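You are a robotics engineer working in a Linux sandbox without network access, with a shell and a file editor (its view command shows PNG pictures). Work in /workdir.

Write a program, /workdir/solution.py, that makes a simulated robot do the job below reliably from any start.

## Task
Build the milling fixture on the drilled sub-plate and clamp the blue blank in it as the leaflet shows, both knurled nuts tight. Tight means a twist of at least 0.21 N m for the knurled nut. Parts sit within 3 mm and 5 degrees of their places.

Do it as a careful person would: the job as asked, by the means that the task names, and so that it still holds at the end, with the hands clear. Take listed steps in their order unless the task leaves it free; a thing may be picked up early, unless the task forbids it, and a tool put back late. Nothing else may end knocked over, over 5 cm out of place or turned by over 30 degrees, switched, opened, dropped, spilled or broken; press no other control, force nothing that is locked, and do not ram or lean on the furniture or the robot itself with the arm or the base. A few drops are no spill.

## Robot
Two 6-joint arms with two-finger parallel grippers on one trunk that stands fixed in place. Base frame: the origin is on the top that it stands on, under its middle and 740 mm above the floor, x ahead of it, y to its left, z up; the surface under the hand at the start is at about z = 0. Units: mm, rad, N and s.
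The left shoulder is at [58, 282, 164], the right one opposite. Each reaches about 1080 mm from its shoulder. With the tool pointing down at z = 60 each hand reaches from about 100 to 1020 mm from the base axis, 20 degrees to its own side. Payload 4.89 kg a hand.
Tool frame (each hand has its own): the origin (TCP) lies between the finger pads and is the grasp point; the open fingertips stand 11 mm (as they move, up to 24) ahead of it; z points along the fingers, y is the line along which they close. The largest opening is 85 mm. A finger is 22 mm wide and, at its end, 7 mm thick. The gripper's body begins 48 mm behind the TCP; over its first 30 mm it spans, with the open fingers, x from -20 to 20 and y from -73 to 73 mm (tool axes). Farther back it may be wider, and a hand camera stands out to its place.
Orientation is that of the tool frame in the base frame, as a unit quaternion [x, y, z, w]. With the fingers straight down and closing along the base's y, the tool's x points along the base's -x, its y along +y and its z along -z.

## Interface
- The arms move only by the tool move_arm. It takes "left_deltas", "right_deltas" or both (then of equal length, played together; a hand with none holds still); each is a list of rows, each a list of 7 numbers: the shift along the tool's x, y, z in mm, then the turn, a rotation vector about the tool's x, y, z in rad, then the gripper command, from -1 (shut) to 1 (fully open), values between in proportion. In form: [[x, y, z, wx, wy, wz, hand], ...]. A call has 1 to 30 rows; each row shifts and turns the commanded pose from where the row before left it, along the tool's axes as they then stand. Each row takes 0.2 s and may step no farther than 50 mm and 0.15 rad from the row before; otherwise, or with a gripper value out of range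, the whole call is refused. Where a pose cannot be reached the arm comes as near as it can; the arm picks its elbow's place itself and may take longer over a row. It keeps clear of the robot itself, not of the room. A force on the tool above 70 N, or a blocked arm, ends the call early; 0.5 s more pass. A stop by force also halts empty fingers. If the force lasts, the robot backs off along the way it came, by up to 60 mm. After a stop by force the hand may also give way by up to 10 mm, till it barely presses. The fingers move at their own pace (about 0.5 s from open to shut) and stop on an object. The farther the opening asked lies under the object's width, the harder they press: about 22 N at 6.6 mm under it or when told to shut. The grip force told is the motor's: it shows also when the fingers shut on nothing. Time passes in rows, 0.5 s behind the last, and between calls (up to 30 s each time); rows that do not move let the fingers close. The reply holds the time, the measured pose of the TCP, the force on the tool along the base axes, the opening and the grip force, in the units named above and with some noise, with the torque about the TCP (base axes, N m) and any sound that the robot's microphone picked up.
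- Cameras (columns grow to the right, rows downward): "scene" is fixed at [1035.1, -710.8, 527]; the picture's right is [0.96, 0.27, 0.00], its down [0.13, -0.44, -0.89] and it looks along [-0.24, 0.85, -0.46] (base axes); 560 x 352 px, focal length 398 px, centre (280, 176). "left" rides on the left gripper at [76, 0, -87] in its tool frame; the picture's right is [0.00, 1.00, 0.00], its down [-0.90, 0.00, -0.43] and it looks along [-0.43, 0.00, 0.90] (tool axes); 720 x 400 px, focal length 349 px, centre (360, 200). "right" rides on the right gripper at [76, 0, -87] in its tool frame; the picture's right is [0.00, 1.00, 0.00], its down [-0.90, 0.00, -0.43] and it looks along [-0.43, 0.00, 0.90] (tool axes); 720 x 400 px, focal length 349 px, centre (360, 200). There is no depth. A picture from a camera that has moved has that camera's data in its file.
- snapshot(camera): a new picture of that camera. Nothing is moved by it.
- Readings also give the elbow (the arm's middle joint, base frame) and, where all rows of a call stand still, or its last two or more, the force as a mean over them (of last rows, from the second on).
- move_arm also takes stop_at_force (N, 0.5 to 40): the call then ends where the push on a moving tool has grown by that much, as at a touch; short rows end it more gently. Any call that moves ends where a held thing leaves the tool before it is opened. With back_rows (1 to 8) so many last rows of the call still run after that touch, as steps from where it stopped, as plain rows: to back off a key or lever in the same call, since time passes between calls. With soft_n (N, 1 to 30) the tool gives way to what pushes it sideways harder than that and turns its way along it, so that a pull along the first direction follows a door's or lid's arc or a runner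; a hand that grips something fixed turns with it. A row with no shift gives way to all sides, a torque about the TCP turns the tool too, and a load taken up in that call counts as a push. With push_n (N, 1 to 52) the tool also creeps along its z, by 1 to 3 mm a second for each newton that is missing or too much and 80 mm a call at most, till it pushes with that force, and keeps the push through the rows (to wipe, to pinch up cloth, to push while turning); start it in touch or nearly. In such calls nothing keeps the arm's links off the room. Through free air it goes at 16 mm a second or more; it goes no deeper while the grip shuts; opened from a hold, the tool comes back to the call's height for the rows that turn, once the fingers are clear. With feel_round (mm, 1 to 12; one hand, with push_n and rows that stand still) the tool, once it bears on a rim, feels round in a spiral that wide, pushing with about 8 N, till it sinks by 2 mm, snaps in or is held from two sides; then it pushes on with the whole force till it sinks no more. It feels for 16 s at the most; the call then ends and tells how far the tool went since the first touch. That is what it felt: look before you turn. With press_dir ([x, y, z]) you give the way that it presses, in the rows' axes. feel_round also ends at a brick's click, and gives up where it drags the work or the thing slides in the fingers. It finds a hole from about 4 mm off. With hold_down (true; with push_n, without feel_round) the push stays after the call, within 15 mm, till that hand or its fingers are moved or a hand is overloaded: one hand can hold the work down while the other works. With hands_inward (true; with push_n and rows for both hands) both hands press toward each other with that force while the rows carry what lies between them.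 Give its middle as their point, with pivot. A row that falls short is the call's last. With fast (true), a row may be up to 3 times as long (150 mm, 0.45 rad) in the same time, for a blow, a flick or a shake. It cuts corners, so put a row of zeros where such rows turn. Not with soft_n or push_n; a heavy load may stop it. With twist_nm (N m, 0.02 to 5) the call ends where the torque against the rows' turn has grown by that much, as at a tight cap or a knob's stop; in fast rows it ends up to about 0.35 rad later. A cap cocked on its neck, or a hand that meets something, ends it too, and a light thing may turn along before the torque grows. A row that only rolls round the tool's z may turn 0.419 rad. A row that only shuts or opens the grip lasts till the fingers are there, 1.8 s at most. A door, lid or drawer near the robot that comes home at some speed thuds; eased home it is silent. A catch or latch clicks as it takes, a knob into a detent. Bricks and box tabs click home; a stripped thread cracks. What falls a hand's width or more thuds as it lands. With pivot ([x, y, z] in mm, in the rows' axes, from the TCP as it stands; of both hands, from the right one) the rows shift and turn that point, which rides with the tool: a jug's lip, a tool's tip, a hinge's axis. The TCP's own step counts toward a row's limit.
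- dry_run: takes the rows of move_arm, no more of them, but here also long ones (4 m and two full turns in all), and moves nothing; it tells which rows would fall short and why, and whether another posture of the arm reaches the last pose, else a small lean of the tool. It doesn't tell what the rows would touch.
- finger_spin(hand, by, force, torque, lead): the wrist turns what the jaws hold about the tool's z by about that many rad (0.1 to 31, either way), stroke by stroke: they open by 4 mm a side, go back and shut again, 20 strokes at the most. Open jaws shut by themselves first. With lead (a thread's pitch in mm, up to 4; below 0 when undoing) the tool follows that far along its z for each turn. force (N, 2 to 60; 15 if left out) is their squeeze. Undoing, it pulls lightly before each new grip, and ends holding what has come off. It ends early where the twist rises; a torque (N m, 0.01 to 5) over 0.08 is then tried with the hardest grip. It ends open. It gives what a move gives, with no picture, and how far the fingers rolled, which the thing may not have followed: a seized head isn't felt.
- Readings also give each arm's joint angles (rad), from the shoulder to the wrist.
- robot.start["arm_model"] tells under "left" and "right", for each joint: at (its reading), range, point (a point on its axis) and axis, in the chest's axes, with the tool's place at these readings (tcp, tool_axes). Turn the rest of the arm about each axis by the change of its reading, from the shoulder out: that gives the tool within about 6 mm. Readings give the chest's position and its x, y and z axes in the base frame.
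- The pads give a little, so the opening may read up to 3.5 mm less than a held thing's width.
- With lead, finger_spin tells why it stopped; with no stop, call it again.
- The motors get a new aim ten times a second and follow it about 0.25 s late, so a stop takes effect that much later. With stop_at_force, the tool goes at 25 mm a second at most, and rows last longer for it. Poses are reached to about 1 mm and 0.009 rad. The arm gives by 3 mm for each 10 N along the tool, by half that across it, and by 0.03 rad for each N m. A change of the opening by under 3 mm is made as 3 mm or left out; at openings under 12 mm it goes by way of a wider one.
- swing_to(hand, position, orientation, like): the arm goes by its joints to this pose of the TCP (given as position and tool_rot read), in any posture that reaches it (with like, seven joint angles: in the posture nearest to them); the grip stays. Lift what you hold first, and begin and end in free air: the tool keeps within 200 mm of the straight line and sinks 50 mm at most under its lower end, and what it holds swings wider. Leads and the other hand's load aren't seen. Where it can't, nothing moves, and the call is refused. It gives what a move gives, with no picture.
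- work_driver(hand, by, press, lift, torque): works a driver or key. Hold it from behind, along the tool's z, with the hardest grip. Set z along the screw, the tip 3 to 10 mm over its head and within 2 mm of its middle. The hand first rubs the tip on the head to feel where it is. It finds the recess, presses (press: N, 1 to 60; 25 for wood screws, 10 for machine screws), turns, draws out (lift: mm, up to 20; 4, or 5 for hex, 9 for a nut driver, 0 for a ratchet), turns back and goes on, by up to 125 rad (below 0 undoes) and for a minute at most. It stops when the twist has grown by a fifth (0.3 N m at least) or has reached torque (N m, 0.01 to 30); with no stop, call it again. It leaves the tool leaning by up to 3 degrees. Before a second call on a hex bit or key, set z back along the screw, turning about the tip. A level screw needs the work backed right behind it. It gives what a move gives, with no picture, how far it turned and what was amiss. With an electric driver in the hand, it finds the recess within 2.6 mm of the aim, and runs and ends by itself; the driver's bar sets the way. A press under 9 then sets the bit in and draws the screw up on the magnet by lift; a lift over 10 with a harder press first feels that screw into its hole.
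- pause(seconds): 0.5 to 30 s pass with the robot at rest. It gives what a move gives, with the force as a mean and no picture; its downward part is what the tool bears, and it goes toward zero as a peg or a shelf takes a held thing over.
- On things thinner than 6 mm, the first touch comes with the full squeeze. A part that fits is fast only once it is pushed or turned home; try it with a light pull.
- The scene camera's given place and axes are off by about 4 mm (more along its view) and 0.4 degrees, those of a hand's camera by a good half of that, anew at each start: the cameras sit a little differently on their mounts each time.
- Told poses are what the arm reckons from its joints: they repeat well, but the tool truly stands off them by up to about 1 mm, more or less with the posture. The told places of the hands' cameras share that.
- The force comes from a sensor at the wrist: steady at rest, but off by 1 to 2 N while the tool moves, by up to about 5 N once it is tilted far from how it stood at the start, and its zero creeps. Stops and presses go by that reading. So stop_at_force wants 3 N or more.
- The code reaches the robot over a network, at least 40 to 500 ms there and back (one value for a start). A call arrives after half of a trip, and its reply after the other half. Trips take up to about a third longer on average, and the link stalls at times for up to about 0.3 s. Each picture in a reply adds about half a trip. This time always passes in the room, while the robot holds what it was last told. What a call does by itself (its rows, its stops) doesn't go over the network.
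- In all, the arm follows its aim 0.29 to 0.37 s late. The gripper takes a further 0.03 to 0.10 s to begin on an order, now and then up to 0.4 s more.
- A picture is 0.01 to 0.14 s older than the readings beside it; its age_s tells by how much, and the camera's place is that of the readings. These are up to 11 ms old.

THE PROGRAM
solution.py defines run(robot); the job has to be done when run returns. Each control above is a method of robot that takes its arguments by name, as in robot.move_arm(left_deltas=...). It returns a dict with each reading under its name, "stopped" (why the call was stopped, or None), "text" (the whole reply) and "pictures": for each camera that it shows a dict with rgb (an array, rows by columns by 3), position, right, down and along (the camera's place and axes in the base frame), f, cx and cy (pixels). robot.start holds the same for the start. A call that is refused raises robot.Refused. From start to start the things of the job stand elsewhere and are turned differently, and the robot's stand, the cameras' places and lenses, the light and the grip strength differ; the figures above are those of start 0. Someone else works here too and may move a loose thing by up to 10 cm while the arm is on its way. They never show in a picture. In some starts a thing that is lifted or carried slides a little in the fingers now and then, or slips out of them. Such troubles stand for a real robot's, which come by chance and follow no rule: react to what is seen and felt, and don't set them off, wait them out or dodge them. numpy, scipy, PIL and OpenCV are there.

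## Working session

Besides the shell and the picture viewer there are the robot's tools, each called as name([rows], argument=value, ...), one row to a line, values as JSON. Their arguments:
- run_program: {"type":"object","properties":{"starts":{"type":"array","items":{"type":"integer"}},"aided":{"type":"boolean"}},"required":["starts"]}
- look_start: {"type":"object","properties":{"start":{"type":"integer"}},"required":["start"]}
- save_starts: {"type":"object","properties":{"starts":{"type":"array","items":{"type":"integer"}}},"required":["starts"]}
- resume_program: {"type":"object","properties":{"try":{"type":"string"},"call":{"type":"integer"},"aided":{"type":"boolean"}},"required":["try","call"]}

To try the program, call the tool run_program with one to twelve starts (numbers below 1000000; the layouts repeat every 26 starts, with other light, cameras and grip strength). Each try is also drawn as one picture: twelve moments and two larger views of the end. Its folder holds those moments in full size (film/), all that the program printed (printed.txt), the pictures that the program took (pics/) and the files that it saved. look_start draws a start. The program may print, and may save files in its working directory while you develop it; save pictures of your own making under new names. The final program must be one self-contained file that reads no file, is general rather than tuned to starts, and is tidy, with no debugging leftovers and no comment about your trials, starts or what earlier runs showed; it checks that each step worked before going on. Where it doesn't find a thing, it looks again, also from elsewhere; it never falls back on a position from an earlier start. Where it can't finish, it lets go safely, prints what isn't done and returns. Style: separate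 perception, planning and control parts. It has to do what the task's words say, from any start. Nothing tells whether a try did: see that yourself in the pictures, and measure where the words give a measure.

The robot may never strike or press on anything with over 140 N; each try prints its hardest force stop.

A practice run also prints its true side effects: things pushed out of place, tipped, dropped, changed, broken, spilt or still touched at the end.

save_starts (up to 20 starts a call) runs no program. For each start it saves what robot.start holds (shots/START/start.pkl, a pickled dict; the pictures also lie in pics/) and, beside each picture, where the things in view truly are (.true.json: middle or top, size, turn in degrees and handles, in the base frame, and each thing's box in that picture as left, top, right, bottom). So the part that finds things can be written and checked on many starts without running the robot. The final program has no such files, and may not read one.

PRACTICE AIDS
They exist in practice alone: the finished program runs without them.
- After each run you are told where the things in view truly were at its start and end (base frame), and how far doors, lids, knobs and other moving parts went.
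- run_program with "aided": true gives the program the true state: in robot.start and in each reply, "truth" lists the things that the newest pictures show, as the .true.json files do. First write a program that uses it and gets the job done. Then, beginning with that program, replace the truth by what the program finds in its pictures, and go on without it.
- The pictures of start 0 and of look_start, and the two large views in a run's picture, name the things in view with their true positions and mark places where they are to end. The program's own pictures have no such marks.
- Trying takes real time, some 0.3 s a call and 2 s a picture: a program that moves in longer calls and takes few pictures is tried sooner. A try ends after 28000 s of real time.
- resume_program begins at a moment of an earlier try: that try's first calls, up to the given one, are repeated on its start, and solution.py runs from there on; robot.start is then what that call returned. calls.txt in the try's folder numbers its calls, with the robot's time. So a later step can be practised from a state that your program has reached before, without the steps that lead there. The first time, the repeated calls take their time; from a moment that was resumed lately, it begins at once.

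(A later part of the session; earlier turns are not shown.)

```bash
cd /workdir && cat src/b_perception.py
```

```text
# ======================================================================================
# Perception
# ======================================================================================

class View:
    """One picture, with its camera's pose (x right, y down, z along) and the hand that took it."""

    def __init__(self, picture, mount_error=np.eye(4), tool=None, gap=85.0, palette=None, arm_error=np.eye(4)):
        axes = np.stack([picture["right"], picture["down"], picture["along"]], 1)
        self.told = arm_error @ pose(picture["position"], Rotation.from_matrix(axes).as_matrix())
        self.camera = self.told @ mount_error
        self.f, self.centre = picture["f"], np.array([picture["cx"], picture["cy"]]) - 0.5
        self.rgb = cv2.GaussianBlur(picture["rgb"].astype(np.float32), (0, 0), 0.7)
        self.size = np.array(self.rgb.shape[1::-1])
        self.tool, self.gap, self.palette = tool, gap, palette

    @property
    def eye(self):
        return self.camera[:3, 3]

    def pixels(self, local):
        """Pixels of points given in the camera's frame."""
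        return self.centre + self.f * local[..., :2] / np.maximum(local[..., 2:], 1.0)

    def project(self, points):
        return self.pixels(apply(inverse(self.camera), points))

    def on_level(self, pixels, z):
        """Where the rays through these pixels meet a level plane."""
        flat = (np.asarray(pixels, float) - self.centre) / self.f
        rays = np.concatenate([flat, np.ones_like(flat[..., :1])], -1) @ self.camera[:3, :3].T
        return self.eye + rays * ((z - self.eye[2]) / np.minimum(rays[..., 2:], -1e-3))

    def sample(self, pixels, image=None):
        pixels = pixels.astype(np.float32)
        return cv2.remap(self.rgb if image is None else image, pixels[..., 0], pixels[..., 1],
                         cv2.INTER_LINEAR, borderMode=cv2.BORDER_REPLICATE)

    def hand_mask(self, margin=1.0):
        """The pixels that the fingers cover."""
        mask = np.zeros(self.rgb.shape[:2], np.uint8)
        if self.tool is not None:
            spheres = finger_spheres(self.gap)
            local = apply(inverse(self.camera) @ self.tool, spheres[:, :3])
            radii = self.f * (spheres[:, 3] + margin) * np.linalg.norm(local, axis=1) / local[:, 2] ** 2
            for (u, v), radius, depth in zip(self.pixels(local), radii, local[:, 2]):
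                if depth > 20:
                    cv2.circle(mask, (round(u), round(v)), round(radius), 1, -1)
        return mask > 0

    def shows(self, points, blockers=()):
        """Which points lie in the picture with neither a finger nor a body before them."""
        pixels = self.project(points)
        clear = np.all((pixels > 3) & (pixels < self.size - 4), axis=1)
        if self.tool is not None:
            spheres = finger_spheres(self.gap)
            centres = apply(self.tool, spheres[:, :3]) - self.eye
            length = np.linalg.norm(points - self.eye, axis=1, keepdims=True)
            along = np.clip(((points - self.eye) / length) @ centres.T, 0, length)
            reach = ((points - self.eye) / length) @ centres.T
            square = (centres ** 2).sum(1) - 2 * along * reach + along ** 2
            clear &= np.all(square > (spheres[:, 3] + 1.3) ** 2, axis=1)
        for body in blockers:
            back = inverse(body.pose)
            lifted = points + 3.0 * unit(self.eye - points)
            clear &= ~body.shape.hides(apply(back, self.eye), apply(back, lifted), 0.4)
        return clear & (points[:, 2] > -3)

    def visible_edges(self, shape, frame, blockers):
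        edges = shape.outline(apply(inverse(frame), self.eye))
        return edges[self.shows(apply(frame, edges[:, :3]), blockers)] if len(edges) else edges

    def edge_pixels(self, edges, to_camera):
        """Pixels of edge points, and the edges' normals in the picture."""
        pixels = self.pixels(apply(to_camera, edges[:, :3]))
        tangents = unit(self.pixels(apply(to_camera, edges[:, :3] + 0.2 * edges[:, 3:])) - pixels)
        return pixels, tangents[:, ::-1] * (1, -1)

    def contrast(self, pixels, normals):
        """How strongly the colour changes along the normals, relative to the brightness there."""
        before, after = self.sample(pixels - 0.8 * normals), self.sample(pixels + 0.8 * normals)
        return np.linalg.norm(after - before, axis=-1) / ((after + before).mean(-1) / 2 + 45)

    @cached_property
    def edge_maps(self):
        """For each of some directions, how surely each pixel lies on an edge with that normal."""
        right, down = (cv2.Sobel(self.rgb, -1, *order, scale=0.2) for order in ((1, 0), (0, 1)))
        brightness = self.rgb.mean(2) + 45
        return np.array([edge_support(np.linalg.norm(right * np.cos(a) + down * np.sin(a), axis=2) / brightness)
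                         for a in np.arange(12) * np.pi / 12], np.float32)

    def agreement(self, edges, frame, shifts):
        """For each shift (base axes), the share of the pieces of an outline that lie on edges."""
        edges = edges[::1 + len(edges) // 120]
        _, normals = self.edge_pixels(edges, inverse(self.camera) @ frame)
        ways = np.round(np.arctan2(normals[:, 1], normals[:, 0]) * 12 / np.pi).astype(int) % 12
        local = apply(inverse(self.camera) @ frame, edges[:, :3])[None] + (shifts @ self.camera[:3, :3])[:, None]
        pixels = np.clip(np.round(self.pixels(local)), 0, self.size - 1).astype(int)
        return self.edge_maps[ways, pixels[..., 1], pixels[..., 0]].mean(1)


EDGE_CONTRAST = 0.10


def edge_support(contrast):
    return contrast ** 2 / (contrast ** 2 + EDGE_CONTRAST ** 2)


def nearest_edges(view, pixels, normals, reach):
    """Offset of the best edge within reach along each normal, and how sure that edge is."""
    offsets = np.arange(-reach - 0.5, reach + 0.6, 0.5)
    contrast = view.contrast(pixels[:, None] + offsets[None, :, None] * normals[:, None], normals[:, None])
    left, middle, right = contrast[:, :-2], contrast[:, 1:-1], contrast[:, 2:]
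    merit = np.sqrt(middle) * ((middle >= left) & (middle > right)) * np.exp(-(offsets[1:-1] / reach) ** 2)
    rows, best = np.arange(len(pixels)), merit.argmax(1)
    left, middle, right = left[rows, best], middle[rows, best], right[rows, best]
    fine = 0.25 * (right - left) / np.maximum(2 * middle - left - right, 1e-6)
    return offsets[1:-1][best] + np.clip(fine, -0.5, 0.5), edge_support(middle) * (merit[rows, best] > 0)


def fit_edges(views, edges, to_camera, spread, reaches=(4, 3, 2, 2, 1.5)):
    """Fits parameters, zero at first, so that each view's edges lie on edges of its picture.

    to_camera(parameters, view) places the edges before the camera; spread is the parameters'
    standard deviation before the fit. Returns the parameters and the share of edges matched.
    """
    spread = np.asarray(spread, float)
    values, quality = np.zeros(len(spread)), 0.0
    pairs = [(view, part) for view, part in zip(views, edges) if len(part)]
    for reach in reaches if pairs else ():
        slopes, offsets, weights = [], [], []
        for view, part in pairs:
            pixels, normals = view.edge_pixels(part, to_camera(values, view))
            offset, weight = nearest_edges(view, pixels, normals, reach)
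            moved = [view.pixels(apply(to_camera(values + nudge, view), part[:, :3]))
                     for nudge in np.diag(spread * 0.01)]
            slopes.append(np.stack([((m - pixels) * normals).sum(1) * 100 for m in moved], 1))
            offsets.append(offset)
            weights.append(weight)
        slope, offset, weight = np.vstack(slopes), np.concatenate(offsets), np.concatenate(weights)
        step = np.zeros(len(spread))
        for _ in range(5):
            trust = weight / (1 + ((offset - slope @ step) / (0.35 * reach)) ** 2)
            step = np.linalg.solve((slope.T * trust) @ slope + np.eye(len(spread)),
                                   (slope.T * trust) @ offset - values / spread)
        values = values + step * spread
        quality = float(np.mean(weight * np.exp(-0.5 * ((offset - slope @ step) / 0.8) ** 2)))
    return values, quality


def nudged(frame, values, axes=np.eye(3), about=None):
    """The pose shifted by values[:3] and turned by values[3:], both along the given axes."""
    about = frame[:3, 3] if about is None else about
    rotation = turn(axes @ values[3:])
    return pose(about + axes @ values[:3] + rotation @ (frame[:3, 3] - about), rotation @ frame[:3, :3])


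def best_shift(view, shape, frame, blockers, shifts):
    """The shift (of those given, base axes) that brings a shape's outline best onto edges."""
    edges = view.visible_edges(shape, frame, blockers)
    if len(edges) < 12:
        return frame, 0.0
    scores = view.agreement(edges, frame, shifts)
    return shifted(frame, shifts[scores.argmax()]), float(scores.max())


def grid(span, step, a=(1, 0, 0), b=(0, 1, 0)):
    ticks = np.arange(-round(span / step), round(span / step) + 1) * step
    return (ticks[:, None, None] * np.array(a) + ticks[None, :, None] * np.array(b)).reshape(-1, 3)


def refine(views, shape, frame, blockers, spread, axes=np.eye(3), about=None, reaches=(4, 3, 2, 2, 1.5)):
    """Fits a pose to the pictures; spread holds the uncertainty of its three shifts and turns."""
    edges = [view.visible_edges(shape, frame, blockers) for view in views]
    if sum(map(len, edges)) < 12:
        return frame, 0.0
    values, quality = fit_edges(views, edges, lambda v, view: inverse(view.camera) @ nudged(frame, v, axes, about),
                                np.maximum(spread, 1e-6), reaches)
    return nudged(frame, values, axes, about), quality


def locate(view, kind, frame, blockers, span=5.0, yaw_span=0.0):
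    """Finds a resting part close to where it is expected. Returns its pose and the fit's quality."""
    shape = SHAPES[kind]
    step = max(0.7, np.linalg.norm(frame[:3, 3] - view.eye) / view.f * 1.3)
    yaws = np.linspace(-yaw_span, yaw_span, 1 + 2 * int(yaw_span / deg(2)))
    tries = [best_shift(view, shape, nudged(frame, np.array([0, 0, 0, 0, 0, yaw])), blockers, grid(span, step))
             for yaw in yaws]
    frame = max(tries, key=lambda found: found[1])[0]
    return refine([view], shape, frame, blockers, (3, 3, 0.1, 0, 0, 0.05 if yaw_span else 0), reaches=(2.5, 2, 1.5))


def dark_spots(view):
    """Pixels of small round spots that are much darker than what surrounds them."""
    grey = view.rgb.mean(2)
    around = cv2.morphologyEx(grey, cv2.MORPH_CLOSE, np.ones((25, 25), np.uint8))
    count, _, stats, centres = cv2.connectedComponentsWithStats((grey < 0.62 * around).astype(np.uint8))
    width, height, area = stats[1:, 2], stats[1:, 3], stats[1:, 4]
    keep = (area > 12) & (area < 500) & (area > 0.55 * width * height) & (np.abs(np.log(width / height)) < 0.6)
    return centres[1:][keep]


def find_plate(view):
    """The sub-plate's pose from its pattern of holes, or None."""
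    pattern = np.array(BUTTON_HOLES + PIN_HOLES + POST_HOLES + SCREWS) @ (1, 1j)
    spots = view.on_level(dark_spots(view), PLATE_TOP)[:, :2] @ (1, 1j)
    best, most = None, 7.0
    for i, j in itertools.permutations(range(len(spots)), 2):
        for m, n in ((3, 6), (4, 5), (0, 4), (5, 6), (7, 10), (8, 9)):
            factor = (spots[j] - spots[i]) / (pattern[n] - pattern[m])
            if abs(abs(factor) - 1) < 0.035:
                origin = spots[i] - factor * pattern[m]
                miss = np.abs(origin + factor * pattern[:, None] - spots).min(1)
                matched = np.exp(-(miss / 4) ** 2).sum()
                if matched > most:
                    best, most = flat_pose(origin.real, origin.imag, 0, np.angle(factor)), matched
    return best


def calibrate(views, plate, blockers):
    """Finds how a hand's camera truly sits on its mount, from several views of the sub-plate.

    Returns that error as a pose in the camera's frame, the plate's pose and the fit's quality.
    """
    shape, spread = SHAPES["plate"], np.array([2.5] * 3 + [0.005] * 3 + [4, 4, 0.05, 1e-4, 1e-4, 0.02])
    points, pixels = [], []
    for view in views:
        seen = locate(view, "plate", plate, blockers, span=9, yaw_span=deg(2))[0]
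        seen = refine([view], shape, seen, blockers, (3, 3, 3, 0.005, 0.005, 0.01), reaches=(4, 4, 3, 2, 1.5))[0]
        points.append(view.visible_edges(shape, seen, blockers))
        pixels.append(view.project(apply(seen, points[-1][:, :3])))

    def to_camera(values, view):
        return inverse(view.told @ nudged(np.eye(4), values[:6])) @ nudged(plate, values[6:])

    def misfit(scaled):
        errors = [view.pixels(apply(to_camera(scaled * spread, view), edges[:, :3])) - wanted
                  for view, edges, wanted in zip(views, points, pixels)]
        return np.concatenate([error.ravel() * 0.3 for error in errors] + [scaled])

    rough = least_squares(misfit, np.zeros(12)).x * spread
    fine, quality = fit_edges(views, points, lambda v, view: to_camera(rough + v, view), spread / 2, (2, 1.5, 1.5))
    return nudged(np.eye(4), (rough + fine)[:6]), nudged(plate, (rough + fine)[6:]), quality


def hue(rgb):
    """Red and blue against green, which shade hardly changes."""
    logs = np.log(rgb + 10.0)
    return logs[..., ::2] - logs[..., 1:2]


@dataclass
class Palette:
    """The hues of the table and of bare metal, as one camera sees them."""
    table: np.ndarray
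    metal: np.ndarray

    @classmethod
    def around(cls, view, plate):
        points = grid(220, 10)
        inside = (abs(points[:, 0]) < 150) & (abs(points[:, 1]) < 55)
        beside = (abs(points[:, 1]) > 85) & (abs(points[:, 1]) < 130)
        samples = [apply(plate, points[beside]), apply(plate, points[inside] + PLATE_TOP * UP)]
        return cls(*(np.median(hue(view.sample(view.project(p[view.shows(p)])[None])[0]), axis=0) for p in samples))

    def classes(self, view):
        """Masks of the pixels that are grey or warm, blue, and red."""
        hues = hue(cv2.GaussianBlur(view.rgb, (0, 0), 0.8))
        way = self.metal - self.table
        greyness = (hues - self.table) @ way / (way @ way)
        red = hues[..., 0] - self.metal[0] > 0.45
        return greyness > 0.55, (hues[..., 1] - self.table[1] > 0.2) & (greyness < 0.3), red


def footprint(view, bodies, grow=3, solids=slice(None)):
    """The pixels that these bodies cover."""
    mask = np.zeros(view.rgb.shape[:2], np.uint8)
    for body in bodies:
        for solid in body.shape.solids[solids]:
            local = apply(inverse(view.camera) @ body.pose, solid.corners)
            if local[:, 2].min() > 10:
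                cv2.fillConvexPoly(mask, cv2.convexHull(view.pixels(local).clip(-2e4, 2e4).astype(np.int32)), 1)
    return cv2.dilate(mask, np.ones((2 * grow + 1,) * 2, np.uint8)) > 0


def blobs(view, mask, level):
    """The mask's patches as rectangles on a level: pose (x along the longer side), length, width."""
    mask = cv2.morphologyEx((mask & ~view.hand_mask(2.0)).astype(np.uint8), cv2.MORPH_OPEN, np.ones((3, 3), np.uint8))
    for contour in cv2.findContours(mask, cv2.RETR_EXTERNAL, cv2.CHAIN_APPROX_SIMPLE)[0]:
        if cv2.contourArea(contour) > 25:
            centre, sides, angle = cv2.minAreaRect(view.on_level(contour[:, 0], level)[:, :2].astype(np.float32))
            yield flat_pose(*centre, 0, deg(angle + 90 * (sides[1] > sides[0]))), max(sides), min(sides)


GOOD_FIT = 0.45


def find_loose(view, fixed):
    """The blank, straps, washers and nuts that lie on the table, as (quality, Body)."""
    grey, blue, _ = view.palette.classes(view)
    free = ~footprint(view, fixed)
    guesses = [[("blank", frame)] for frame, length, width in blobs(view, blue & free, 12)
               if 100 < length < 190 and 35 < width < 95]
    for frame, length, width in blobs(view, grey & free, 10):
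        if 62 < length < 115 and 16 < width < 50:
            guesses.append([("strap", frame), ("strap", frame @ flat_pose(0, 0, 0, np.pi))])
        elif 15 < length < 55 and width > 12:
            guesses.append([("washer", frame), ("nut", frame)])
    found = []
    for options in guesses:
        fits = [(kind, *locate(view, kind, frame, fixed, *SEARCH[kind])) for kind, frame in options]
        kind, frame, quality = max(fits, key=lambda fit: fit[2])
        if quality > GOOD_FIT:
            found.append((quality, Body(kind, frame)))
    return found


SEARCH = {"blank": (16, deg(8)), "strap": (12, deg(8)), "washer": (7, 0), "nut": (12, 0)}


def find_rack(view):
    """The red rack that holds the pegs, or None."""
    for frame, length, width in blobs(view, view.palette.classes(view)[2], RACK_TOP / 2):
        if 150 < length < 230 and 70 < width < 130:
            frame, quality = locate(view, "rack", frame, [], 14, deg(4))
            if quality > GOOD_FIT:
                return Body("rack", frame)
    return None


def find_pegs(view, rack, counts):
    """The pegs that stand in the rack; the more intricate kinds claim their places first."""
    holes = [rack.pose @ pose((*at, RACK_TOP)) for at in RACK_HOLES]
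    found = []
    for kind in ("post", "pin", "button"):
        fits = sorted((locate(view, kind, hole, [rack], 4.0) for hole in holes), key=lambda fit: -fit[1])
        wanted = len(found) + counts[kind]
        for frame, quality in fits:
            if len(found) < wanted and quality > GOOD_FIT and all(apart(frame, b.pose) > 25 for b in found):
                found.append(Body(kind, frame))
    return found


def accounted_for(view, bodies):
    """The pixels in which the fingers and the known bodies explain any edge."""
    flat = [body for body in bodies if body.kind in ("plate", "rack", "blank")]
    mask = view.hand_mask(2.5)
    for body in bodies:
        before = [other for other in flat if other is not body and other.middle[2] > body.middle[2] + 10]
        own = footprint(view, [body], 2, slice(body in flat, None)).astype(np.uint8)
        edges = view.visible_edges(body.shape, body.pose, before) if body in flat else ()
        if len(edges):
            ends = [view.project(apply(body.pose, edges[:, :3] + half * edges[:, 3:])) for half in (-0.6, 0.6)]
            cv2.polylines(own, np.round(np.stack(ends, 1)).astype(np.int32), False, 1, 5)
            for rim in (apply(body.pose, mark[:, :3]) for mark in body.shape.marks):
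                if view.shows(rim, before).all():
                    cv2.fillConvexPoly(own, np.round(view.project(rim)).astype(np.int32), 1)
        if body not in flat and not view.shows(apply(body.pose, body.shape.skin), before).any():
            continue
        mask |= own > 0
    return mask


def find_strays(view, bodies):
    """Points where something small shows that is not a known body, the most distinct first."""
    grey, blue, _ = view.palette.classes(view)
    known, covered = accounted_for(view, bodies), footprint(view, bodies, 2)
    edges = (view.edge_maps.max(0) > 0.7) & ~known
    mask = cv2.morphologyEx(((edges & covered) | ((grey | blue) & ~covered & ~known)).astype(np.uint8),
                            cv2.MORPH_CLOSE, cv2.getStructuringElement(cv2.MORPH_ELLIPSE, (11, 11)))
    found = []
    for contour in cv2.findContours(mask, cv2.RETR_LIST, cv2.CHAIN_APPROX_SIMPLE)[0]:
        if cv2.contourArea(contour, True) >= 0 or contour.min() < 1 or np.any(contour > view.size - 2):
            continue
        patch = cv2.drawContours(np.zeros_like(mask), [contour], 0, 1, -1)
        bulk = cv2.moments(cv2.distanceTransform(patch, cv2.DIST_L2, 3) ** 2)
        centre = np.array([bulk["m10"], bulk["m01"]]) / bulk["m00"]
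        ray = np.array([view.on_level(centre, z) for z in np.arange(110.0, 7.0, -2.0)])
        landed = np.min([body.distance(ray) for body in bodies], axis=0) < 8
        point = ray[landed.argmax() if landed.any() else -1]
        scale, sides = np.linalg.norm(point - view.eye) / view.f, cv2.minAreaRect(contour)[1]
        if min(sides) * scale > 6 and 11 < max(sides) * scale < 190:
            found.append((edges[patch > 0].sum() * scale ** 2, point))
    return [point for weight, point in sorted(found, key=lambda item: -item[0]) if weight > 25]


@cache
def attitudes(kind):
    """Rotations that cover the ways in which a dropped part may come to lie."""
    if kind not in BLOCKS:
        return [turn((0, 0, yaw)) @ turn((0, tilt, 0)) for tilt in deg(np.arange(0, 181, 15))
                for yaw in np.linspace(0, 2 * np.pi, 1 + int(36 * np.sin(tilt)), endpoint=False)]
    rolls, yaws = ((0, 25, -25, 90), np.arange(0, 180, 4)) if kind == "blank" else (
        (0, 25, -25, 90, -90, 155, -155, 180), np.arange(0, 360, 6))
    tilts = list(itertools.product((0, 20, -20, 42, -42), rolls)) + [(-90, 0)]
    return [Rotation.from_euler("ZYX", (yaw, *tilt), degrees=True).as_matrix() for yaw in yaws for tilt in tilts]


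def identify(views, kind, point, bodies, guesses=()):
    """Fits a part that lies near a point, in any attitude, to views from several sides.

    Guesses are poses that are tried in any case. Returns the pose and the fit's quality.
    """
    shape, sharp, coarse = SHAPES[kind], [], []
    for view in views:
        known = accounted_for(view, bodies)
        sharp.append((view, (view.edge_maps.max(0) > 0.7) & ~known))
        coarse.append(copy(view))
        coarse[-1].edge_maps = np.array([cv2.GaussianBlur(layer, (0, 0), 1.2)
                                         for layer in np.where(known, np.float32(0.2), view.edge_maps)])
    near = [body for body in bodies if body.distance(point[None])[0] < 2 * shape.radius + 80]

    def agreement(frame, shifts, some_views):
        return sum(view.agreement(shape.outline(apply(inverse(frame), view.eye)), frame, shifts) for view in some_views)

    def rests(frames):
        gap = support_gap(shape, frames, near)
        return np.exp(-(np.minimum(gap, 0) / 5) ** 2) * (0.7 + 0.3 * np.exp(-(np.maximum(gap, 0) / 5) ** 2))

    def sideways(frame):
        shifts = grid(16 + 0.2 * shape.radius, 1.6)
        scores = agreement(frame, shifts, coarse[:1])
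        return shifted(frame, shifts[scores.argmax()]), scores.max()

    def in_depth(frame):
        ray = views[0].eye - apply(frame, shape.middle)
        shifts = (np.arange(3.0, 112.0, 1.5) - apply(frame, shape.middle)[2])[:, None] * ray / ray[2]
        scores = agreement(frame, shifts, coarse)
        best = np.argsort(-scores)[:8]
        scores = scores[best] * rests([shifted(frame, shift) for shift in shifts[best]])
        return shifted(frame, shifts[best[scores.argmax()]]), scores.max()

    def judged(frame):
        part = Body(kind, frame)
        return frame, rests([frame])[0] * np.mean([explains(view, novel, part, near) for view, novel in sharp])

    def polished(frame):
        for reaches in ((5, 4, 3), (3, 2, 2, 1.5)):
            spread = (3, 3, 3, 0.12, 0.12, 0.12 * (kind in BLOCKS))
            frame = refine(views, shape, frame, near, spread, frame[:3, :3], apply(frame, shape.middle), reaches)[0]
        return judged(frame)

    def settled(frame):
        frame = lowered(shape, squared(kind, frame), near)
        spread = (3, 3, 0, 0, 0, 0.1 * (kind in BLOCKS or not is_upright(frame)))
        frame, quality = judged(refine(views, shape, frame, near, spread, about=apply(frame, shape.middle))[0])
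        return frame, 1.15 * quality

    fits = [(pose(point - rotation @ shape.middle, rotation), 0.0) for rotation in attitudes(kind)]
    for stage, count in ((sideways, None), (in_depth, 250), (polished, 30)):
        fits = sorted((stage(frame) for frame, _ in fits[:count]), key=lambda fit: -fit[1])
    fits[1:] = map(settled, [*guesses, *(frame for frame, _ in fits[:8])])
    frame, quality = max(fits, key=lambda fit: fit[1])
    return standard(kind, frame), quality


def explains(view, novel, part, bodies):
    """How well a part's outline lies on edges, and how few of the novel edges it leaves beside it."""
    outline = part.shape.outline(apply(inverse(part.pose), view.eye))
    edges = view.visible_edges(part.shape, part.pose, bodies)
    if len(edges) < 12:
        return 0.2
    offset, weight = nearest_edges(view, *view.edge_pixels(edges, inverse(view.camera) @ part.pose), 1.5)
    matched = (weight * np.exp(-0.5 * (offset / 0.8) ** 2)).sum() + 0.3 * (len(outline) - len(edges))
    covered = (novel & footprint(view, [part], 2)).sum() / (1.0 + (novel & footprint(view, [part], 10)).sum())
    return matched / len(outline) * covered


def turned_in_place(kind, frame, rotation):
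    """The part turned about its middle to a new attitude."""
    middle = SHAPES[kind].middle
    return pose(apply(frame, middle) - rotation @ middle, rotation)


def standard(kind, frame):
    """Of the poses in which a part looks the same, the one with its z and then its x uppermost."""
    if kind in ("blank", "washer") and frame[2, 2] < 0:
        frame = turned_in_place(kind, frame, frame[:3, :3] @ turn((np.pi, 0, 0)))
    if kind not in BLOCKS and not is_upright(frame):
        frame = frame @ flat_pose(0, 0, 0, np.arctan2(frame[2, 1], frame[2, 0]))
    return frame


def squared(kind, frame, within=deg(14)):
    """The part set square to the table if it nearly is."""
    frame = standard(kind, frame)
    axis = frame[:3, np.abs(frame[2, :3]).argmax()]
    if abs(axis[2]) < np.cos(within):
        return frame
    return turned_in_place(kind, frame, align(axis * np.sign(axis[2]), UP) @ frame[:3, :3])


def lowered(shape, frame, bodies):
    """The part moved up or down a little, to where it bears on something."""
    frames = [raised(frame, height) for height in np.arange(6.0, -5.0, -0.25)]
    sunk = support_gap(shape, frames, bodies) < -0.2
    return frames[sunk.argmax() - 1] if sunk.any() and not sunk[0] else frame


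def stand_quality(view, frame):
    """How well a leaflet stand's lines lie on edges, be they faint; the weaker lines count most."""
    shares = []
    for line in STAND_LINES:
        edges = segment(*line, 8.0)
        edges = edges[view.shows(apply(frame, edges[:, :3]), [Body("stand", frame)])]
        if len(edges) > 5:
            pixels, normals = view.edge_pixels(edges, inverse(view.camera) @ frame)
            spots = pixels[None] + np.arange(-1.5, 1.6, 0.5)[:, None, None] * normals
            change = np.linalg.norm(np.median(view.sample(spots + normals) - view.sample(spots - normals), axis=1), axis=1)
            steady = edge_support(2.5 * change.max() / (view.sample(spots).mean() + 45))
            shares.append(min(steady, edge_support(2.5 * view.contrast(spots, normals[None]).max(0)).mean()))
    return float(np.mean(sorted(shares)[:3])) if len(shares) >= 4 else 0.0


def refit_stand(view, frame):
    for _ in range(2):
        frame = refine([view], SHAPES["stand"], frame, [], (8, 8, 0.05, 0, 0, 0.03), reaches=(5, 4, 3, 2))[0]
    return frame, stand_quality(view, frame)


def find_stand(view, others):
    """The leaflet stand that the view shows best, fitted from one of its long level edges, or None."""
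    grey = np.clip(view.rgb.mean(2), 0, 255).astype(np.uint8)
    segments = cv2.createLineSegmentDetector().detect(grey)[0]
    segments = np.zeros((0, 2, 2)) if segments is None else segments.reshape(-1, 2, 2)
    segments = segments[np.argsort(-np.linalg.norm(segments[:, 0] - segments[:, 1], axis=1))[:30]]
    shape, guesses = SHAPES["stand"], []
    for ends, edge in itertools.product(segments, (STAND_TOP, STAND_FOOT, STAND_HEEL)):
        a, b = view.on_level(ends, edge[2])
        spare = STAND_SIDE[1] + 15 - np.linalg.norm(b - a) / 2
        for quarter in (-1, 1) if 0 < spare < 185 else ():
            yaw = np.arctan2(b[1] - a[1], b[0] - a[0]) + quarter * np.pi / 2
            slides = np.linspace(-spare, spare, 101)[:, None] * unit(b - a)
            guesses.append(best_shift(view, shape, flat_pose(*(a + b) / 2, yaw) @ pose(-edge), [], slides))
    plausible = [frame for frame, _ in sorted(guesses, key=lambda guess: -guess[1])
                 if view.shows(apply(frame, STAND_TOP + np.outer((-0.8, 0.8), STAND_SIDE))).all()
                 and all(other.distance(apply(frame, shape.skin)).min() > 5 for other in others)]
    fits = [refit_stand(view, frame) for frame in plausible[:12]]
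    frame, quality = max(fits, key=lambda fit: fit[1], default=(None, 0.0))
    return Body("stand", frame) if quality > GOOD_FIT else None


def find_held(view, load):
    """Where a held part sits in the tool frame, even if it has slid down, and the fit's quality.

    One view does not tell depth, so a small offset is laid to the grasp and a large one to a slide.
    """
    axes, grasp = view.tool[:3, :3], view.tool @ load.pose
    pads = apply(view.tool, (0, 0, fingertip(view.gap) - 6))
    spread = (1.0, 0.4, 0.3, 0.002, 0.0004 * load.shape.radius, 0.004)

    def fitted(slide):
        guess = raised(grasp, -slide)
        frame, quality = refine([view], load.shape, guess, [], spread, axes, pads, (8, 5, 4, 3, 2, 1.5))
        offset = (apply(frame @ inverse(guess), pads) - pads) @ axes[:, 0]
        doubt = 0.16 + 0.06 * offset ** 2 if slide else 0.025 * offset ** 2
        return quality - doubt, frame, quality

    slides = (0, 3, 4.5, 6, 8, 10, 12, 14) if load.kind in BLOCKS or unit(view.eye - pads)[2] < 0.9 else (0,)
    _, frame, quality = max(map(fitted, slides), key=lambda fit: fit[0])
    return inverse(view.tool) @ frame, quality
```

```bash
cd /workdir && cat src/c_planning.py
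```

```text
# ======================================================================================
# Planning
# ======================================================================================

ROLL_LIMIT = 2.85
NEEDED = np.array([5.0, 8.0, 0.7])       # least spare reach, arm clearance and hand clearance
WANTED = np.array([35.0, 30.0, 6.0])     # more than this brings no further benefit
STANDOFF = 55.0                          # the hand looks at a part from this far back
PAD = 11.0                               # half the width of a finger
TIP_ROOM = 1.5                           # the fingertips stay this far above what a part rests on
MOST_FALL = 4.5                          # a part may be let go this far above its seat
MOST_LEAN = deg(58)
FARTHEST = 1000.0                        # no part is moved farther ahead than this, toward the table's edge


def tool_pose(position, yaw, lean=0.0):
    """The tool pointing down, turned by yaw and leaning about its closing axis, camera side low."""
    return pose(position, turn((0, 0, yaw)) @ turn((0, -lean, 0)) @ TOOL_DOWN)


def clearance(points, radii, obstacles, horizon=30.0):
    """For each row of spheres, the room to the table and to those obstacles that are within the horizon."""
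    middles = points.mean(1)
    spans = points - middles[:, None]
    extents = (np.sqrt(np.einsum("...i,...i", spans, spans)) + radii).max(1)
    clear = (points[..., 2] - radii).min(1)
    for body in obstacles:
        near = body.distance(middles, extents, -np.inf) < horizon
        if near.any():
            clear[near] = np.minimum(clear[near], body.distance(points[near], radii, horizon).min(1))
    return clear


class Reach:
    """Closed-form model of one arm with its elbow up, for reach and clearance."""

    def __init__(self, start, side):
        model = start["arm_model"][side]
        base, shoulder, _, elbow, wrist, knuckle, roll = np.array(model["point"]) + start["chest position"]
        axes = unit(np.array(model["axis"]))
        self.base, self.outward = base, np.sign(base[1])
        self.upper, self.fore = (np.linalg.norm(np.cross(link, axes[1])) for link in (elbow - shoulder, wrist - elbow))
        self.upper_offset, self.fore_offset, self.hand_offset = (
            abs((point - base) @ axes[1]) for point in (shoulder, elbow, knuckle))
        self.rest = tool_pose(base + (490, 30 * self.outward, 286), 0.0)
        self.neck = abs((roll - knuckle) @ axes[5])
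        self.hand = abs((np.add(model["tcp"], start["chest position"]) - knuckle) @ axes[6])

    def solve(self, tools):
        """Spare reach, the wrist's roll and spheres round the links, for each tool pose."""
        along = tools[:, :3, 2]
        head = tools[:, :3, 3] - self.hand * along - self.base
        span = np.maximum(np.hypot(head[:, 0], head[:, 1]), self.hand_offset)
        heading = np.arctan2(head[:, 1], head[:, 0]) + self.outward * np.arcsin(self.hand_offset / span)
        ahead = np.stack([np.cos(heading), np.sin(heading), 0 * heading], 1)
        inward = self.outward * np.cross(ahead, UP)
        neck = self.outward * unit(np.cross(inward, along))
        wrist = head - self.neck * neck - self.hand_offset * inward
        length = np.linalg.norm(wrist, axis=1)
        cosine = (self.upper ** 2 + length ** 2 - self.fore ** 2) / (2 * self.upper * length)
        rise = np.arctan2(wrist[:, 2], (wrist * ahead).sum(1)) + np.arccos(np.clip(cosine, -1, 1))
        elbow = self.upper * (np.cos(rise)[:, None] * ahead + np.sin(rise)[:, None] * UP)
        roll = np.arctan2(-(tools[:, :3, 1] * neck).sum(1), -(tools[:, :3, 0] * neck).sum(1))
        spare = np.min([self.upper + self.fore - length, length - 230, 300 * (ROLL_LIMIT - abs(roll))], axis=0)
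        links = [(share * elbow + self.upper_offset * inward, 50 if share < 0.75 else 77)
                 for share in (0.25, 0.33, 0.41, 0.49, 0.57, 0.65, 0.73, 0.8, 0.87, 0.94, 1.0)]
        links += [(elbow + offset * inward, 66) for offset in (20, 55, 90)]
        links += [(elbow + share * (wrist - elbow) + self.fore_offset * inward, 62 - 14 * share)
                  for share in np.linspace(0, 1, 11)]
        links += [(wrist + offset * inward, 50) for offset in (-15, 50, 90, 130)]
        links += [(head - share * self.neck * neck, 48) for share in (0, 0.5, 1, 1.2)]
        centres = np.stack([centre for centre, _ in links], 1) + self.base
        return spare, roll, heading, centres, np.array([radius for _, radius in links], float)

    def margins(self, tools, gap, obstacles, load=None):
        """Spare reach, arm clearance and hand clearance (n x 3); load is a Body in the tool frame."""
        tools = np.asarray(tools)
        spare, _, _, centres, radii = self.solve(tools)
        live = spare > -30
        fingers = finger_spheres(gap)
        if load is not None:
            fingers = np.vstack([fingers, np.pad(apply(load.pose, load.shape.skin), ((0, 0), (0, 1)))])
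        result = np.stack([spare, 0 * spare - 1, 0 * spare - 1], 1)
        if live.any():
            result[live, 1] = clearance(centres[live], radii, obstacles)
            result[live, 2] = np.min([clearance(on_all(tools[live], spheres[:, :3]), spheres[:, 3], obstacles)
                                      for spheres in (PALM_SPHERES, fingers)], axis=0)
        return result

    def effort(self, tools, gap, obstacles, lift=0.0):
        """How awkward it is to work at each pose, coming and going; infinite where it cannot be done."""
        result = np.full(len(tools), np.inf)
        live = np.flatnonzero(np.all(self.margins(tools, gap, obstacles) >= NEEDED, axis=1))
        if len(live):
            tools = tools[live]
            ways = np.repeat(tools[:, None], 8, axis=1)
            shares = np.array([0.12, 0.35, 0.65, 1.0])
            ways[:, :4, :3, 3] -= STANDOFF * shares[:, None] * tools[:, None, :3, 2]
            ways[:, 4:, 2, 3] += np.maximum(6.0, lift * shares)
            least = self.margins(ways.reshape(-1, 4, 4), gap, obstacles).reshape(-1, 8, 3).min(1)
            cramped = 3 - np.sqrt(np.clip((least - NEEDED) / (WANTED - NEEDED), 0, 1)).sum(1)
            lean, camera_low = np.arccos(np.clip(-tools[:, 2, 2], -1, 1)), np.maximum(-tools[:, 2, 0] - 0.1, 0)
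            strain = 0.9 * lean + 0.2 * (lean > 0.05) + 1.5 * camera_low + 0.1 * abs(self.solve(tools)[1])
            result[live] = np.where(np.all(least >= NEEDED, axis=1), cramped + strain, np.inf)
        return result

    def coordinates(self, tool):
        """Position, lean vector and unwrapped yaw: straight lines in these keep the roll in range."""
        _, roll, heading, _, _ = self.solve(tool[None])
        lean = align(-UP, tool[:3, 2])
        yaw, guess = yaw_of(lean.T @ tool[:3, :3] @ TOOL_DOWN), heading[0] + roll[0]
        return np.array([*tool[:3, 3], *turn_vector(lean)[:2], guess + wrap(yaw - guess)])

    def line(self, start, goal, step=10.0, turn_step=0.05):
        """Evenly spaced poses after start, up to goal."""
        a, b = self.coordinates(start), self.coordinates(goal)
        count = int(max(np.linalg.norm(b[:3] - a[:3]) / step, np.linalg.norm(b[3:] - a[3:]) / turn_step)) + 1
        return [pose(c[:3], turn((c[3], c[4], 0)) @ turn((0, 0, c[5])) @ TOOL_DOWN)
                for c in np.linspace(a, b, count + 1)[1:]]

    def route(self, start, goal, gap, obstacles, load=None, wanted=(2.0, 8.0, 9.0)):
        """Waypoints of a short, clear way to the goal, or None."""
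        needed = np.minimum(wanted, self.margins([start, goal], gap, obstacles, load).min(0) - 0.5)

        def clear(a, b):
            poses = self.line(a, b)
            return all(np.all(self.margins(some, gap, obstacles, load) >= needed) for some in (poses[::5], poses))

        def exits(end):
            inward = unit((self.base - end[:3, 3]) * (1, 1, 0))
            spots = [shifted(end, height * UP + share * height * inward) for share in (0, 0.5, 1.2)
                     for height in (12, 25, 40, 60, 85, 120, 170, 230, 300) if end[2, 3] + height < 560]
            return [end] + [spot for spot in spots if clear(end, spot)]

        def length(stops):
            steps = np.diff([stop[:3, 3] for stop in stops], axis=0)
            return np.linalg.norm(steps, axis=1).sum()

        if clear(start, goal):
            return [goal]
        for first, last in sorted(itertools.product(exits(start), exits(goal)),
                                  key=lambda pair: length([start, *pair, goal])):
            if clear(first, last):
                return [stop for stop in (first, last) if stop is not start and stop is not goal] + [goal]
        return None

    def any_route(self, start, goal, *hand):
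        """A roomy way if there is one, else one that turns the hand at its rest, else a narrow one; or None."""
        rest = self.rest[:3, 3]
        for wanted in ((2.0, 8.0, 9.0), (0.0, 3.0, 3.0)):
            for stops in ([], [pose(rest, start[:3, :3]), pose(rest, goal[:3, :3])]):
                legs = [self.route(a, b, *hand, wanted) for a, b in itertools.pairwise([start, *stops, goal])]
                if all(legs):
                    return sum(legs, [])
        return None


# Where each part can be pinched: the middle of a pair of its faces (y is the closing line), their
# distance, and how long a stretch of them the pads should cover.
ENDWISE = np.array([[0.0, 0, 1], [1, 0, 0], [0, 1, 0]])
CHEEKS = {
    "button": [(pose((0, 0, 6)), 16, 12), (pose((0, 0, 0), ENDWISE), 24, 7)],
    "pin": [(pose((0, 0, 5)), 16, 10), (pose((0, 0, 8), ENDWISE), 40, 7), (pose((0, 0, 18)), 10, 12)],
    "post": [(pose((0, 0, 24)), 20, 24), (pose((0, 0, 15.5), ENDWISE), 55, 7)],
    "blank": [(pose((0, 0, 14)), 54, 20), (pose((0, 0, 12), ENDWISE), 24, 20)],
    "strap": [(pose((-6, 0, 6)), 26, 12), (pose((-6, 0, 6), ENDWISE), 12, 12)],
    "washer": [(pose((0, 0, 4)), 23, 8)],
    "nut": [(pose((0, 0, 11.5)), 30, 13)],
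}
ON_ITS_SIDE = turn((0, -np.pi / 2, 0))


def opening(width):
    return width + (8.0 if width < 21 else 11.0)


def rest_level(kind, frame):
    """The height of what a part rests on; an upright peg rests on its shoulder."""
    return frame[2, 3] if frame[2, 2] > 0.995 else apply(frame, SHAPES[kind].corners)[:, 2].min()


def tip_height(tools, widths):
    """The height of the fingertips' lowest corner."""
    return tools[..., 2, 3] + fingertip(widths) * tools[..., 2, 2] - PAD * abs(tools[..., 2, 0])


def pad_places(kind, cheeks, width, length, angle):
    """Tool poses that pinch a part from one direction, as (pose, weakness, whether it is the plain one).

    Besides the plain grip there are a higher one, two to the sides, and those that let the
    fingertips clear the table both before and after the part is turned over by a quarter.
    """
    aim, spots = cheeks @ tool_pose((0, 0, 0), 0, angle), grid(14, 0.5, (1, 0, 0), (0, 0, 1))

    def under_pad(points, margin=0.0):
        return (abs(spots[:, None, 0] - points[:, 0]) < PAD + margin) & (spots[:, None, 2] + margin > points[:, 2])

    patch = [(x, 0, z * length) for x in (-3, 0, 3) for z in np.linspace(-0.48, 0.48, 25)]
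    skin = apply(inverse(aim), SHAPES[kind].skin)
    cover = length * under_pad(apply(inverse(aim) @ cheeks, patch)).mean(1)
    cover[under_pad(skin[abs(skin[:, 1]) > width / 2 + 0.6], 1.0).any(1)] = 0.0
    tools = np.repeat(aim[None], len(spots), axis=0)
    tools[:, :3, 3] = apply(aim, spots - fingertip(width) * UP)
    rests = [pose(rotation=turn((0, quarter * np.pi / 2, 0)) @ cheeks[:3, :3].T) for quarter in range(4)]
    rooms = [tip_height(rest @ tools, width) - rest_level(kind, rest) - TIP_ROOM
             for rest in rests if (rest @ aim)[2, 2] < -np.cos(MOST_LEAN)]
    found = {}
    for room, *others in itertools.permutations(rooms):
        variants = [(room >= 0, 0), (room >= 3.5, 0), (room >= 0, -6), (room >= 0, 6)]
        variants += [((room >= 0) & (other >= -fall), 0) for other in others for fall in (0, MOST_FALL - 0.5)]
        for rank, (allowed, side) in enumerate(variants):
            best = (np.where(allowed, cover, -99) - 0.05 * (spots[:, 0] - side) ** 2 - 0.03 * abs(spots[:, 2] - 7)).argmax()
            if allowed[best] and cover[best] > 4.0:
                weakness = 3 * max(0.0, 1 - cover[best] / min(length, 12)) + 0.5 * (rank > 0)
                found.setdefault(best, (tools[best], weakness, rank == 0))
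    return found.values()


@dataclass
class Grips:
    """Ways to hold one kind of part: tool poses in the part's frame, with their properties."""
    tools: np.ndarray
    widths: np.ndarray
    weakness: np.ndarray
    plain: np.ndarray


@cache
def grips(kind):
    """All grips on a part; a round one is only approached from the side of its x axis."""
    found = []
    for (rank, (cheeks, width, length)), flip in itertools.product(enumerate(CHEEKS[kind]), (0, np.pi)):
        for angle in deg(np.arange(-180, 180, 7.5)):
            for tool, weakness, plain in pad_places(kind, cheeks, width, length, angle):
                tool = tool @ flat_pose(0, 0, 0, flip)
                palm = SHAPES[kind].distance(apply(tool, PALM_SPHERES[:, :3])) - PALM_SPHERES[:, 3]
                if palm.min() > 1 and (kind in BLOCKS or tool[0, 2] < 1e-6):
                    found.append((tool, width, weakness, plain and rank == 0))
    return Grips(*map(np.array, zip(*found)))


def alike(kind, frame):
    """The poses that are as good as this one because of the part's symmetry."""
    count = 2 if kind == "blank" else 24 if kind != "strap" and is_upright(frame) else 1
    return np.array([frame @ flat_pose(0, 0, 0, 2 * np.pi * i / count) for i in range(count)])


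def clearing_height(kind, frame, obstacles):
    """How far a part is raised straight up to come well clear of where it rests."""
    heights = np.arange(14.0, 90.0, 2.0)
    return heights[np.argmax(support_gap(SHAPES[kind], [raised(frame, h) for h in heights], obstacles) > 11)]


def distrust(tools, shunned):
    """A cost for being like the hand poses that have already failed."""
    return sum(3 * (np.linalg.norm(tools[..., :3, 3] - tool[:3, 3], axis=-1) < 45)
               * np.exp(8 * ((tools[..., :3, :3] * tool[:3, :3]).sum((-1, -2)) - 3)) for tool in shunned)


@dataclass
class Option:
    """An arm among obstacles, where some leaflet stands may first have to be slid to other poses."""
    arm: object
    obstacles: list
    slides: dict

    def costs(self, kind, frame, wanted, shunned):
        """For each wanted grip: the cost of picking and of placing here, and the part's pose for it."""
        table, frames = grips(kind), alike(kind, frame)
        tools = frames[:, None] @ table.tools
        fall = np.maximum(rest_level(kind, frame) + TIP_ROOM - 0.4 - tip_height(tools, table.widths), 0)
        tools[..., 2, 3] += fall
        live = wanted & (tools[..., 2, 2] < -np.cos(MOST_LEAN)) & (abs(tools[..., 2, 1]) < 0.72) & (fall < MOST_FALL)
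        cost, lift = np.full(live.shape, np.inf), clearing_height(kind, frame, self.obstacles)
        for width in set(table.widths[live.any(0)]):
            some = live & (table.widths == width)
            cost[some] = self.arm.reach.effort(tools[some], opening(width), self.obstacles, lift)
        cost += distrust(tools, shunned)
        best = cost.argmin(0), np.arange(len(wanted))
        return np.where(fall[best] > 0, np.inf, cost[best]), cost[best] + 0.3 * fall[best], frames[best[0]]


@dataclass
class Move:
    """One move of a part from start to goal, with the hand's pose in the part's frame."""
    option: Option
    grip: np.ndarray
    width: float
    start: np.ndarray
    goal: np.ndarray
    cost: float
    manner: str = "carry"


def grips_at_goal(kind):
    """Which grips serve at a part's final place: a nut is turned about the tool's axis."""
    tools = grips(kind).tools
    return (kind != "nut") | ((tools[:, 2, 2] < -0.999) & (abs(tools[:, 0, 3]) < 0.1))


def plan_move(options, kind, source, goal, stops=(), plain=True, shunned=()):
    """The first of the cheapest chain of moves from source to goal, by way of stops; or None."""
    table = grips(kind)
    wanted = table.plain | (not plain)

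    def costs(frame, wanted):
        return [np.array(column) for column in
                zip(*(option.costs(kind, frame, some, shunned) for option, some in zip(options, wanted)))]

    first, _, starts = costs(source, [wanted] * len(options))
    if np.isinf(first).all():
        return None
    wanted = [wanted] * len(options) if stops else np.isfinite(first)
    places = [costs(goal, wanted & grips_at_goal(kind))] + [costs(stop, wanted) for stop in stops]
    picks, puts, ends = map(np.array, zip(*places))
    toll = 4.0 + table.weakness + [[2.0 * len(option.slides)] for option in options]
    to_go = np.array([0.0] + [np.inf] * len(stops))
    for _ in range(4):
        onward = puts + toll + to_go[:, None, None]
        to_go = np.minimum(to_go, (picks + onward.min(0)).min((1, 2)))
    total = first + onward
    place, option, grip = np.unravel_index(total.argmin(), total.shape)
    if np.isinf(total.min()):
        return None
    return Move(options[option], table.tools[grip], table.widths[grip], starts[option, grip], ends[place, option, grip],
                total.min())


def free_spots(kind, near, obstacles, count=11):
    """Some points on the table, well spread, where a part has room; the nearest first."""
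    points = np.array([(x, y, 0.0) for x in range(665, 950, 20) for y in range(-340, 470, 20)])
    room = np.min([body.distance(points + 10 * UP, horizon=120.0) for body in obstacles], axis=0)
    points, spots = points[room > SHAPES[kind].radius + 22], []
    for point in points[np.argsort(np.linalg.norm(points[:, :2] - near[:2], axis=1))]:
        if len(spots) < count and all(np.linalg.norm(point - spot) > 95 for spot in spots):
            spots.append(point)
    return spots


def table_stops(kind, spots, attitude):
    """Poses in which a part can be set down at these spots in an attitude, if it can rest like that."""
    up = attitude[2, 2]
    if kind in PEGS and (up > 0.5 or up < -0.5 and kind != "button") or kind == "washer" and abs(up) < 0.5:
        return []
    rest = pose(rotation=attitude)
    rest = shifted(rest, -apply(rest, SHAPES[kind].middle) * (1, 1, 0) - rest_level(kind, rest) * UP)
    yaws = np.arange(0, 180 if kind == "blank" else 360, 36) if kind in BLOCKS or abs(up) < 0.5 else [0]
    return [flat_pose(*spot, deg(yaw)) @ rest for spot in spots for yaw in yaws]


def slides_freely(shape, start, end, obstacles, margin):
    """Whether a part can be slid over the table from one pose to the other."""
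    shift, angle = end[:3, 3] - start[:3, 3], wrap(yaw_of(end) - yaw_of(start))
    frames = np.array([nudged(start, share * np.array([*shift, 0, 0, angle])) for share in np.linspace(0, 1, 12)])
    points = on_all(frames, shape.skin)
    for body in obstacles:
        clear = body.distance(points).min(1)
        if clear.min() < min(margin, clear[0] - 0.5):
            return False
    return True


PRESSES = {"blank": (0.0, 70.0), "strap": (-10.0, 40.0)}      # where along the part, and the fingers' gap


def presses(kind, frame):
    """Tool poses, in a flat part's frame, that set both open fingertips on its top face."""
    along, gap = PRESSES[kind]
    top = (*apply(frame, (along, 0, 0))[:2], apply(frame, SHAPES[kind].corners)[:, 2].max())
    return np.array([inverse(frame) @ tool_pose(top, yaw_of(frame) + deg(side + skew), lean)
                     @ pose((-PAD * np.sign(lean), 0, -fingertip(gap)))
                     for lean in deg([0, 12, 22, 30, 36, 44, -22, -36, -44, -52])
                     for side in (-90, 90) for skew in np.array([-1, -0.5, 0, 0.5, 1]) * SHAPES[kind].high[1]])


def plan_drag(option, kind, source, goal):
    """How to slide a flat part under two fingertips to a spot from which it can go to its goal, or None."""
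    reach, shape, table, gap = option.arm.reach, SHAPES[kind], grips(kind), PRESSES[kind][1]
    held = presses(kind, source)
    pressing = reach.effort(source @ held, gap, option.obstacles) + abs(held[:, 1, 1])
    placing = option.costs(kind, goal, table.plain, ())[1]
    if np.isinf(pressing).all() or np.isinf(placing).all():
        return None
    moves = sorted((np.linalg.norm(shift) / 120 + 3 * abs(angle), (*shift, 0, 0, angle))
                   for shift in grid(220, 20) for angle in deg([0, 15, -15, 30, -30, 45, -45])
                   if shift[0] <= max(0.0, FARTHEST - source[0, 3]) and shift.any())
    spots = np.array([nudged(source, np.array(move)) for _, move in moves])
    spare = np.max([reach.solve(spots @ turned @ grip)[0] for turned in alike(kind, np.eye(4))
                    for grip in table.tools[np.isfinite(placing)]], axis=0)
    roomy = (pair for pair in itertools.compress(zip(moves, spots), spare > 25)
             if support_gap(shape, [raised(pair[1], 30.0), pair[1]], option.obstacles)[0] > 20
             and slides_freely(shape, source, pair[1], option.obstacles, 9.0))
    best = None
    for (cost, _), spot in itertools.islice(roomy, 150):
        cost += (option.costs(kind, spot, np.isfinite(placing), ())[0] + placing).min()
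        if cost < (best.cost if best else np.inf):
            effort = pressing + reach.effort(spot @ held, gap, option.obstacles)
            if np.isfinite(effort.min()):
                best = Move(option, held[effort.argmin()], gap, source, spot, cost, "drag")
    return best


def drag_path(start, goal):
    """Poses of a dragged part; it follows a turn only while it also slides, so long turns go in circles."""
    shift, angle = goal[:3, 3] - start[:3, 3], wrap(yaw_of(goal) - yaw_of(start))
    circles = int(np.ceil(max(0.0, 400 * abs(angle) - np.linalg.norm(shift)) / 30))
    count = int(np.linalg.norm(shift) / 4) + 10 * circles + 1
    path = []
    for share in np.linspace(0, 1, count + 1)[1:]:
        phase = 2 * np.pi * circles * share
        wobble = 5.0 * (np.sin(phase) * np.cross(UP, unit(shift)) + (1 - np.cos(phase)) * unit(shift))
        path.append(nudged(start, np.array([*(share * shift + wobble), 0, 0, share * angle])))
    return path


SHOVE_GAP = 2.0


def shove_shifts(part, obstacles):
    """Level shifts that nothing is in the way of; first those that end in the open or tip the part flat."""
    points, start = apply(part.pose, part.shape.skin), raised(part.pose, 1.5)
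    axis = part.pose[:3, 2 if abs(part.pose[2, 2]) < 0.7 else 0]
    ways = [turn((0, 0, angle)) @ unit(axis * (1, 1, 0)) for angle in np.arange(16) * np.pi / 8]

    def awkwardness(shift):
        room = min(body.distance((points + shift) * (1, 1, 0) + 10 * UP).min() for body in obstacles)
        tips = np.ptp(points[:, 2]) > 1.55 * np.ptp(points @ unit(shift))
        return np.linalg.norm(shift) + 0.5 * max(0.0, part.middle[0] + shift[0] - 850) - 3 * min(room, 30.0) - 80 * tips

    return sorted((shift for length in (30, 60, 90) for shift in length * np.array(ways)
                   if part.middle[0] + shift[0] < max(FARTHEST, part.middle[0])
                   and slides_freely(part.shape, start, shifted(start, shift), obstacles, 0.5)), key=awkwardness)


def plan_shove(option, part, shift, manner, shunned):
    """How to push a part near its top with the side of the shut fingers, or drag it under them; or None."""
    reach, way, fingers = option.arm.reach, unit(shift), finger_spheres(SHOVE_GAP)
    tools = np.array([tool_pose(part.middle, np.arctan2(way[1], way[0]) + deg(yaw), deg(lean))
                      @ pose((-PAD * np.sign(lean), 0, -fingertip(SHOVE_GAP)))
                      for yaw in range(0, 360, 30) for lean in range(-45, 31, 15)])
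    back, room, touched = UP, 0.0, []
    if manner == "push":
        section = part.middle + grid(part.shape.radius, 1.0, way, UP)
        level = max(section[part.distance(section) < 0, 2].max() - 6.0, rest_level(part.kind, part.pose) + 2.5)
        tools[:, 2, 3] += level - part.middle[2]
        back, room, touched = -way, 4.0, [part]
    for _ in range(100):
        tools[part.distance(on_all(tools, fingers[:, :3]), fingers[:, 3]).min(1) < room, :3, 3] += back
    cost = reach.effort(tools, SHOVE_GAP, option.obstacles + touched) + distrust(tools, shunned)
    for share in np.linspace(0.1, 1, 10):
        cost[np.any(reach.margins(pose(share * shift) @ tools, SHOVE_GAP, option.obstacles) < NEEDED, axis=1)] = np.inf
    if np.isinf(cost.min()):
        return None
    held = inverse(part.pose) @ tools[cost.argmin()]
    return Move(option, held, SHOVE_GAP, part.pose, shifted(part.pose, shift), cost.min(), manner)


STAND_GAP = 50.0


def plan_slide(reach, stand, goal, obstacles):
    """The hand's pose on the top edge of a leaflet stand, in its frame, for sliding it to its goal; or None."""
    down = unit(STAND_FOOT - STAND_TOP)
    held = np.array([pose(STAND_TOP, np.stack([side, np.cross(down, side), down], 1))
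                     for side in (np.array([0.0, 1, 0]), np.array([0.0, -1, 0]))])
    effort = sum(reach.effort(end @ held, STAND_GAP, obstacles + [Body("stand", end)]) for end in (stand.pose, goal))
    if np.isinf(effort.min()) or not slides_freely(stand.shape, stand.pose, goal, obstacles, 10.0):
        return None
    return held[effort.argmin()]


def plan_view(reach, mount, start, point, distance, obstacles, earlier=(), yaws=deg(np.arange(-150, 151, 30))):
    """A handy tool pose that shows a point clear of the fingers, unlike the earlier views; or None."""
    ahead = apply(mount, unit(np.array([0, -0.14, 1])) * distance)
    choices = np.array([(yaw, lean) for yaw in yaws for lean in deg([-18, -9, 0, 10, 20, 30])])
    tools = np.array([tool_pose(point, yaw, lean) @ pose(-ahead) for yaw, lean in choices])
    clear = np.all(reach.margins(tools, 85.0, obstacles) > (15, 15, 25), axis=1)
    cost = 0.3 * abs(choices[:, 0] - reach.coordinates(start)[5]) + 0.2 * abs(choices[:, 0]) + 2 * choices[:, 1]
    eyes = (tools @ mount)[:, :3, 3]
    if earlier:
        likeness = np.max([unit(eyes - point) @ unit(view.eye - point) for view in earlier], axis=0)
        cost -= 7 * np.minimum(np.arccos(np.minimum(likeness, 1)), 0.7)
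        for body in obstacles:
            back = inverse(body.pose)
            if body.distance(point[None])[0] > 2:
                cost += 4 * body.shape.hides(apply(back, point), apply(back, eyes), 0.0)
    return tools[clear][cost[clear].argmin()] if clear.any() else None
```

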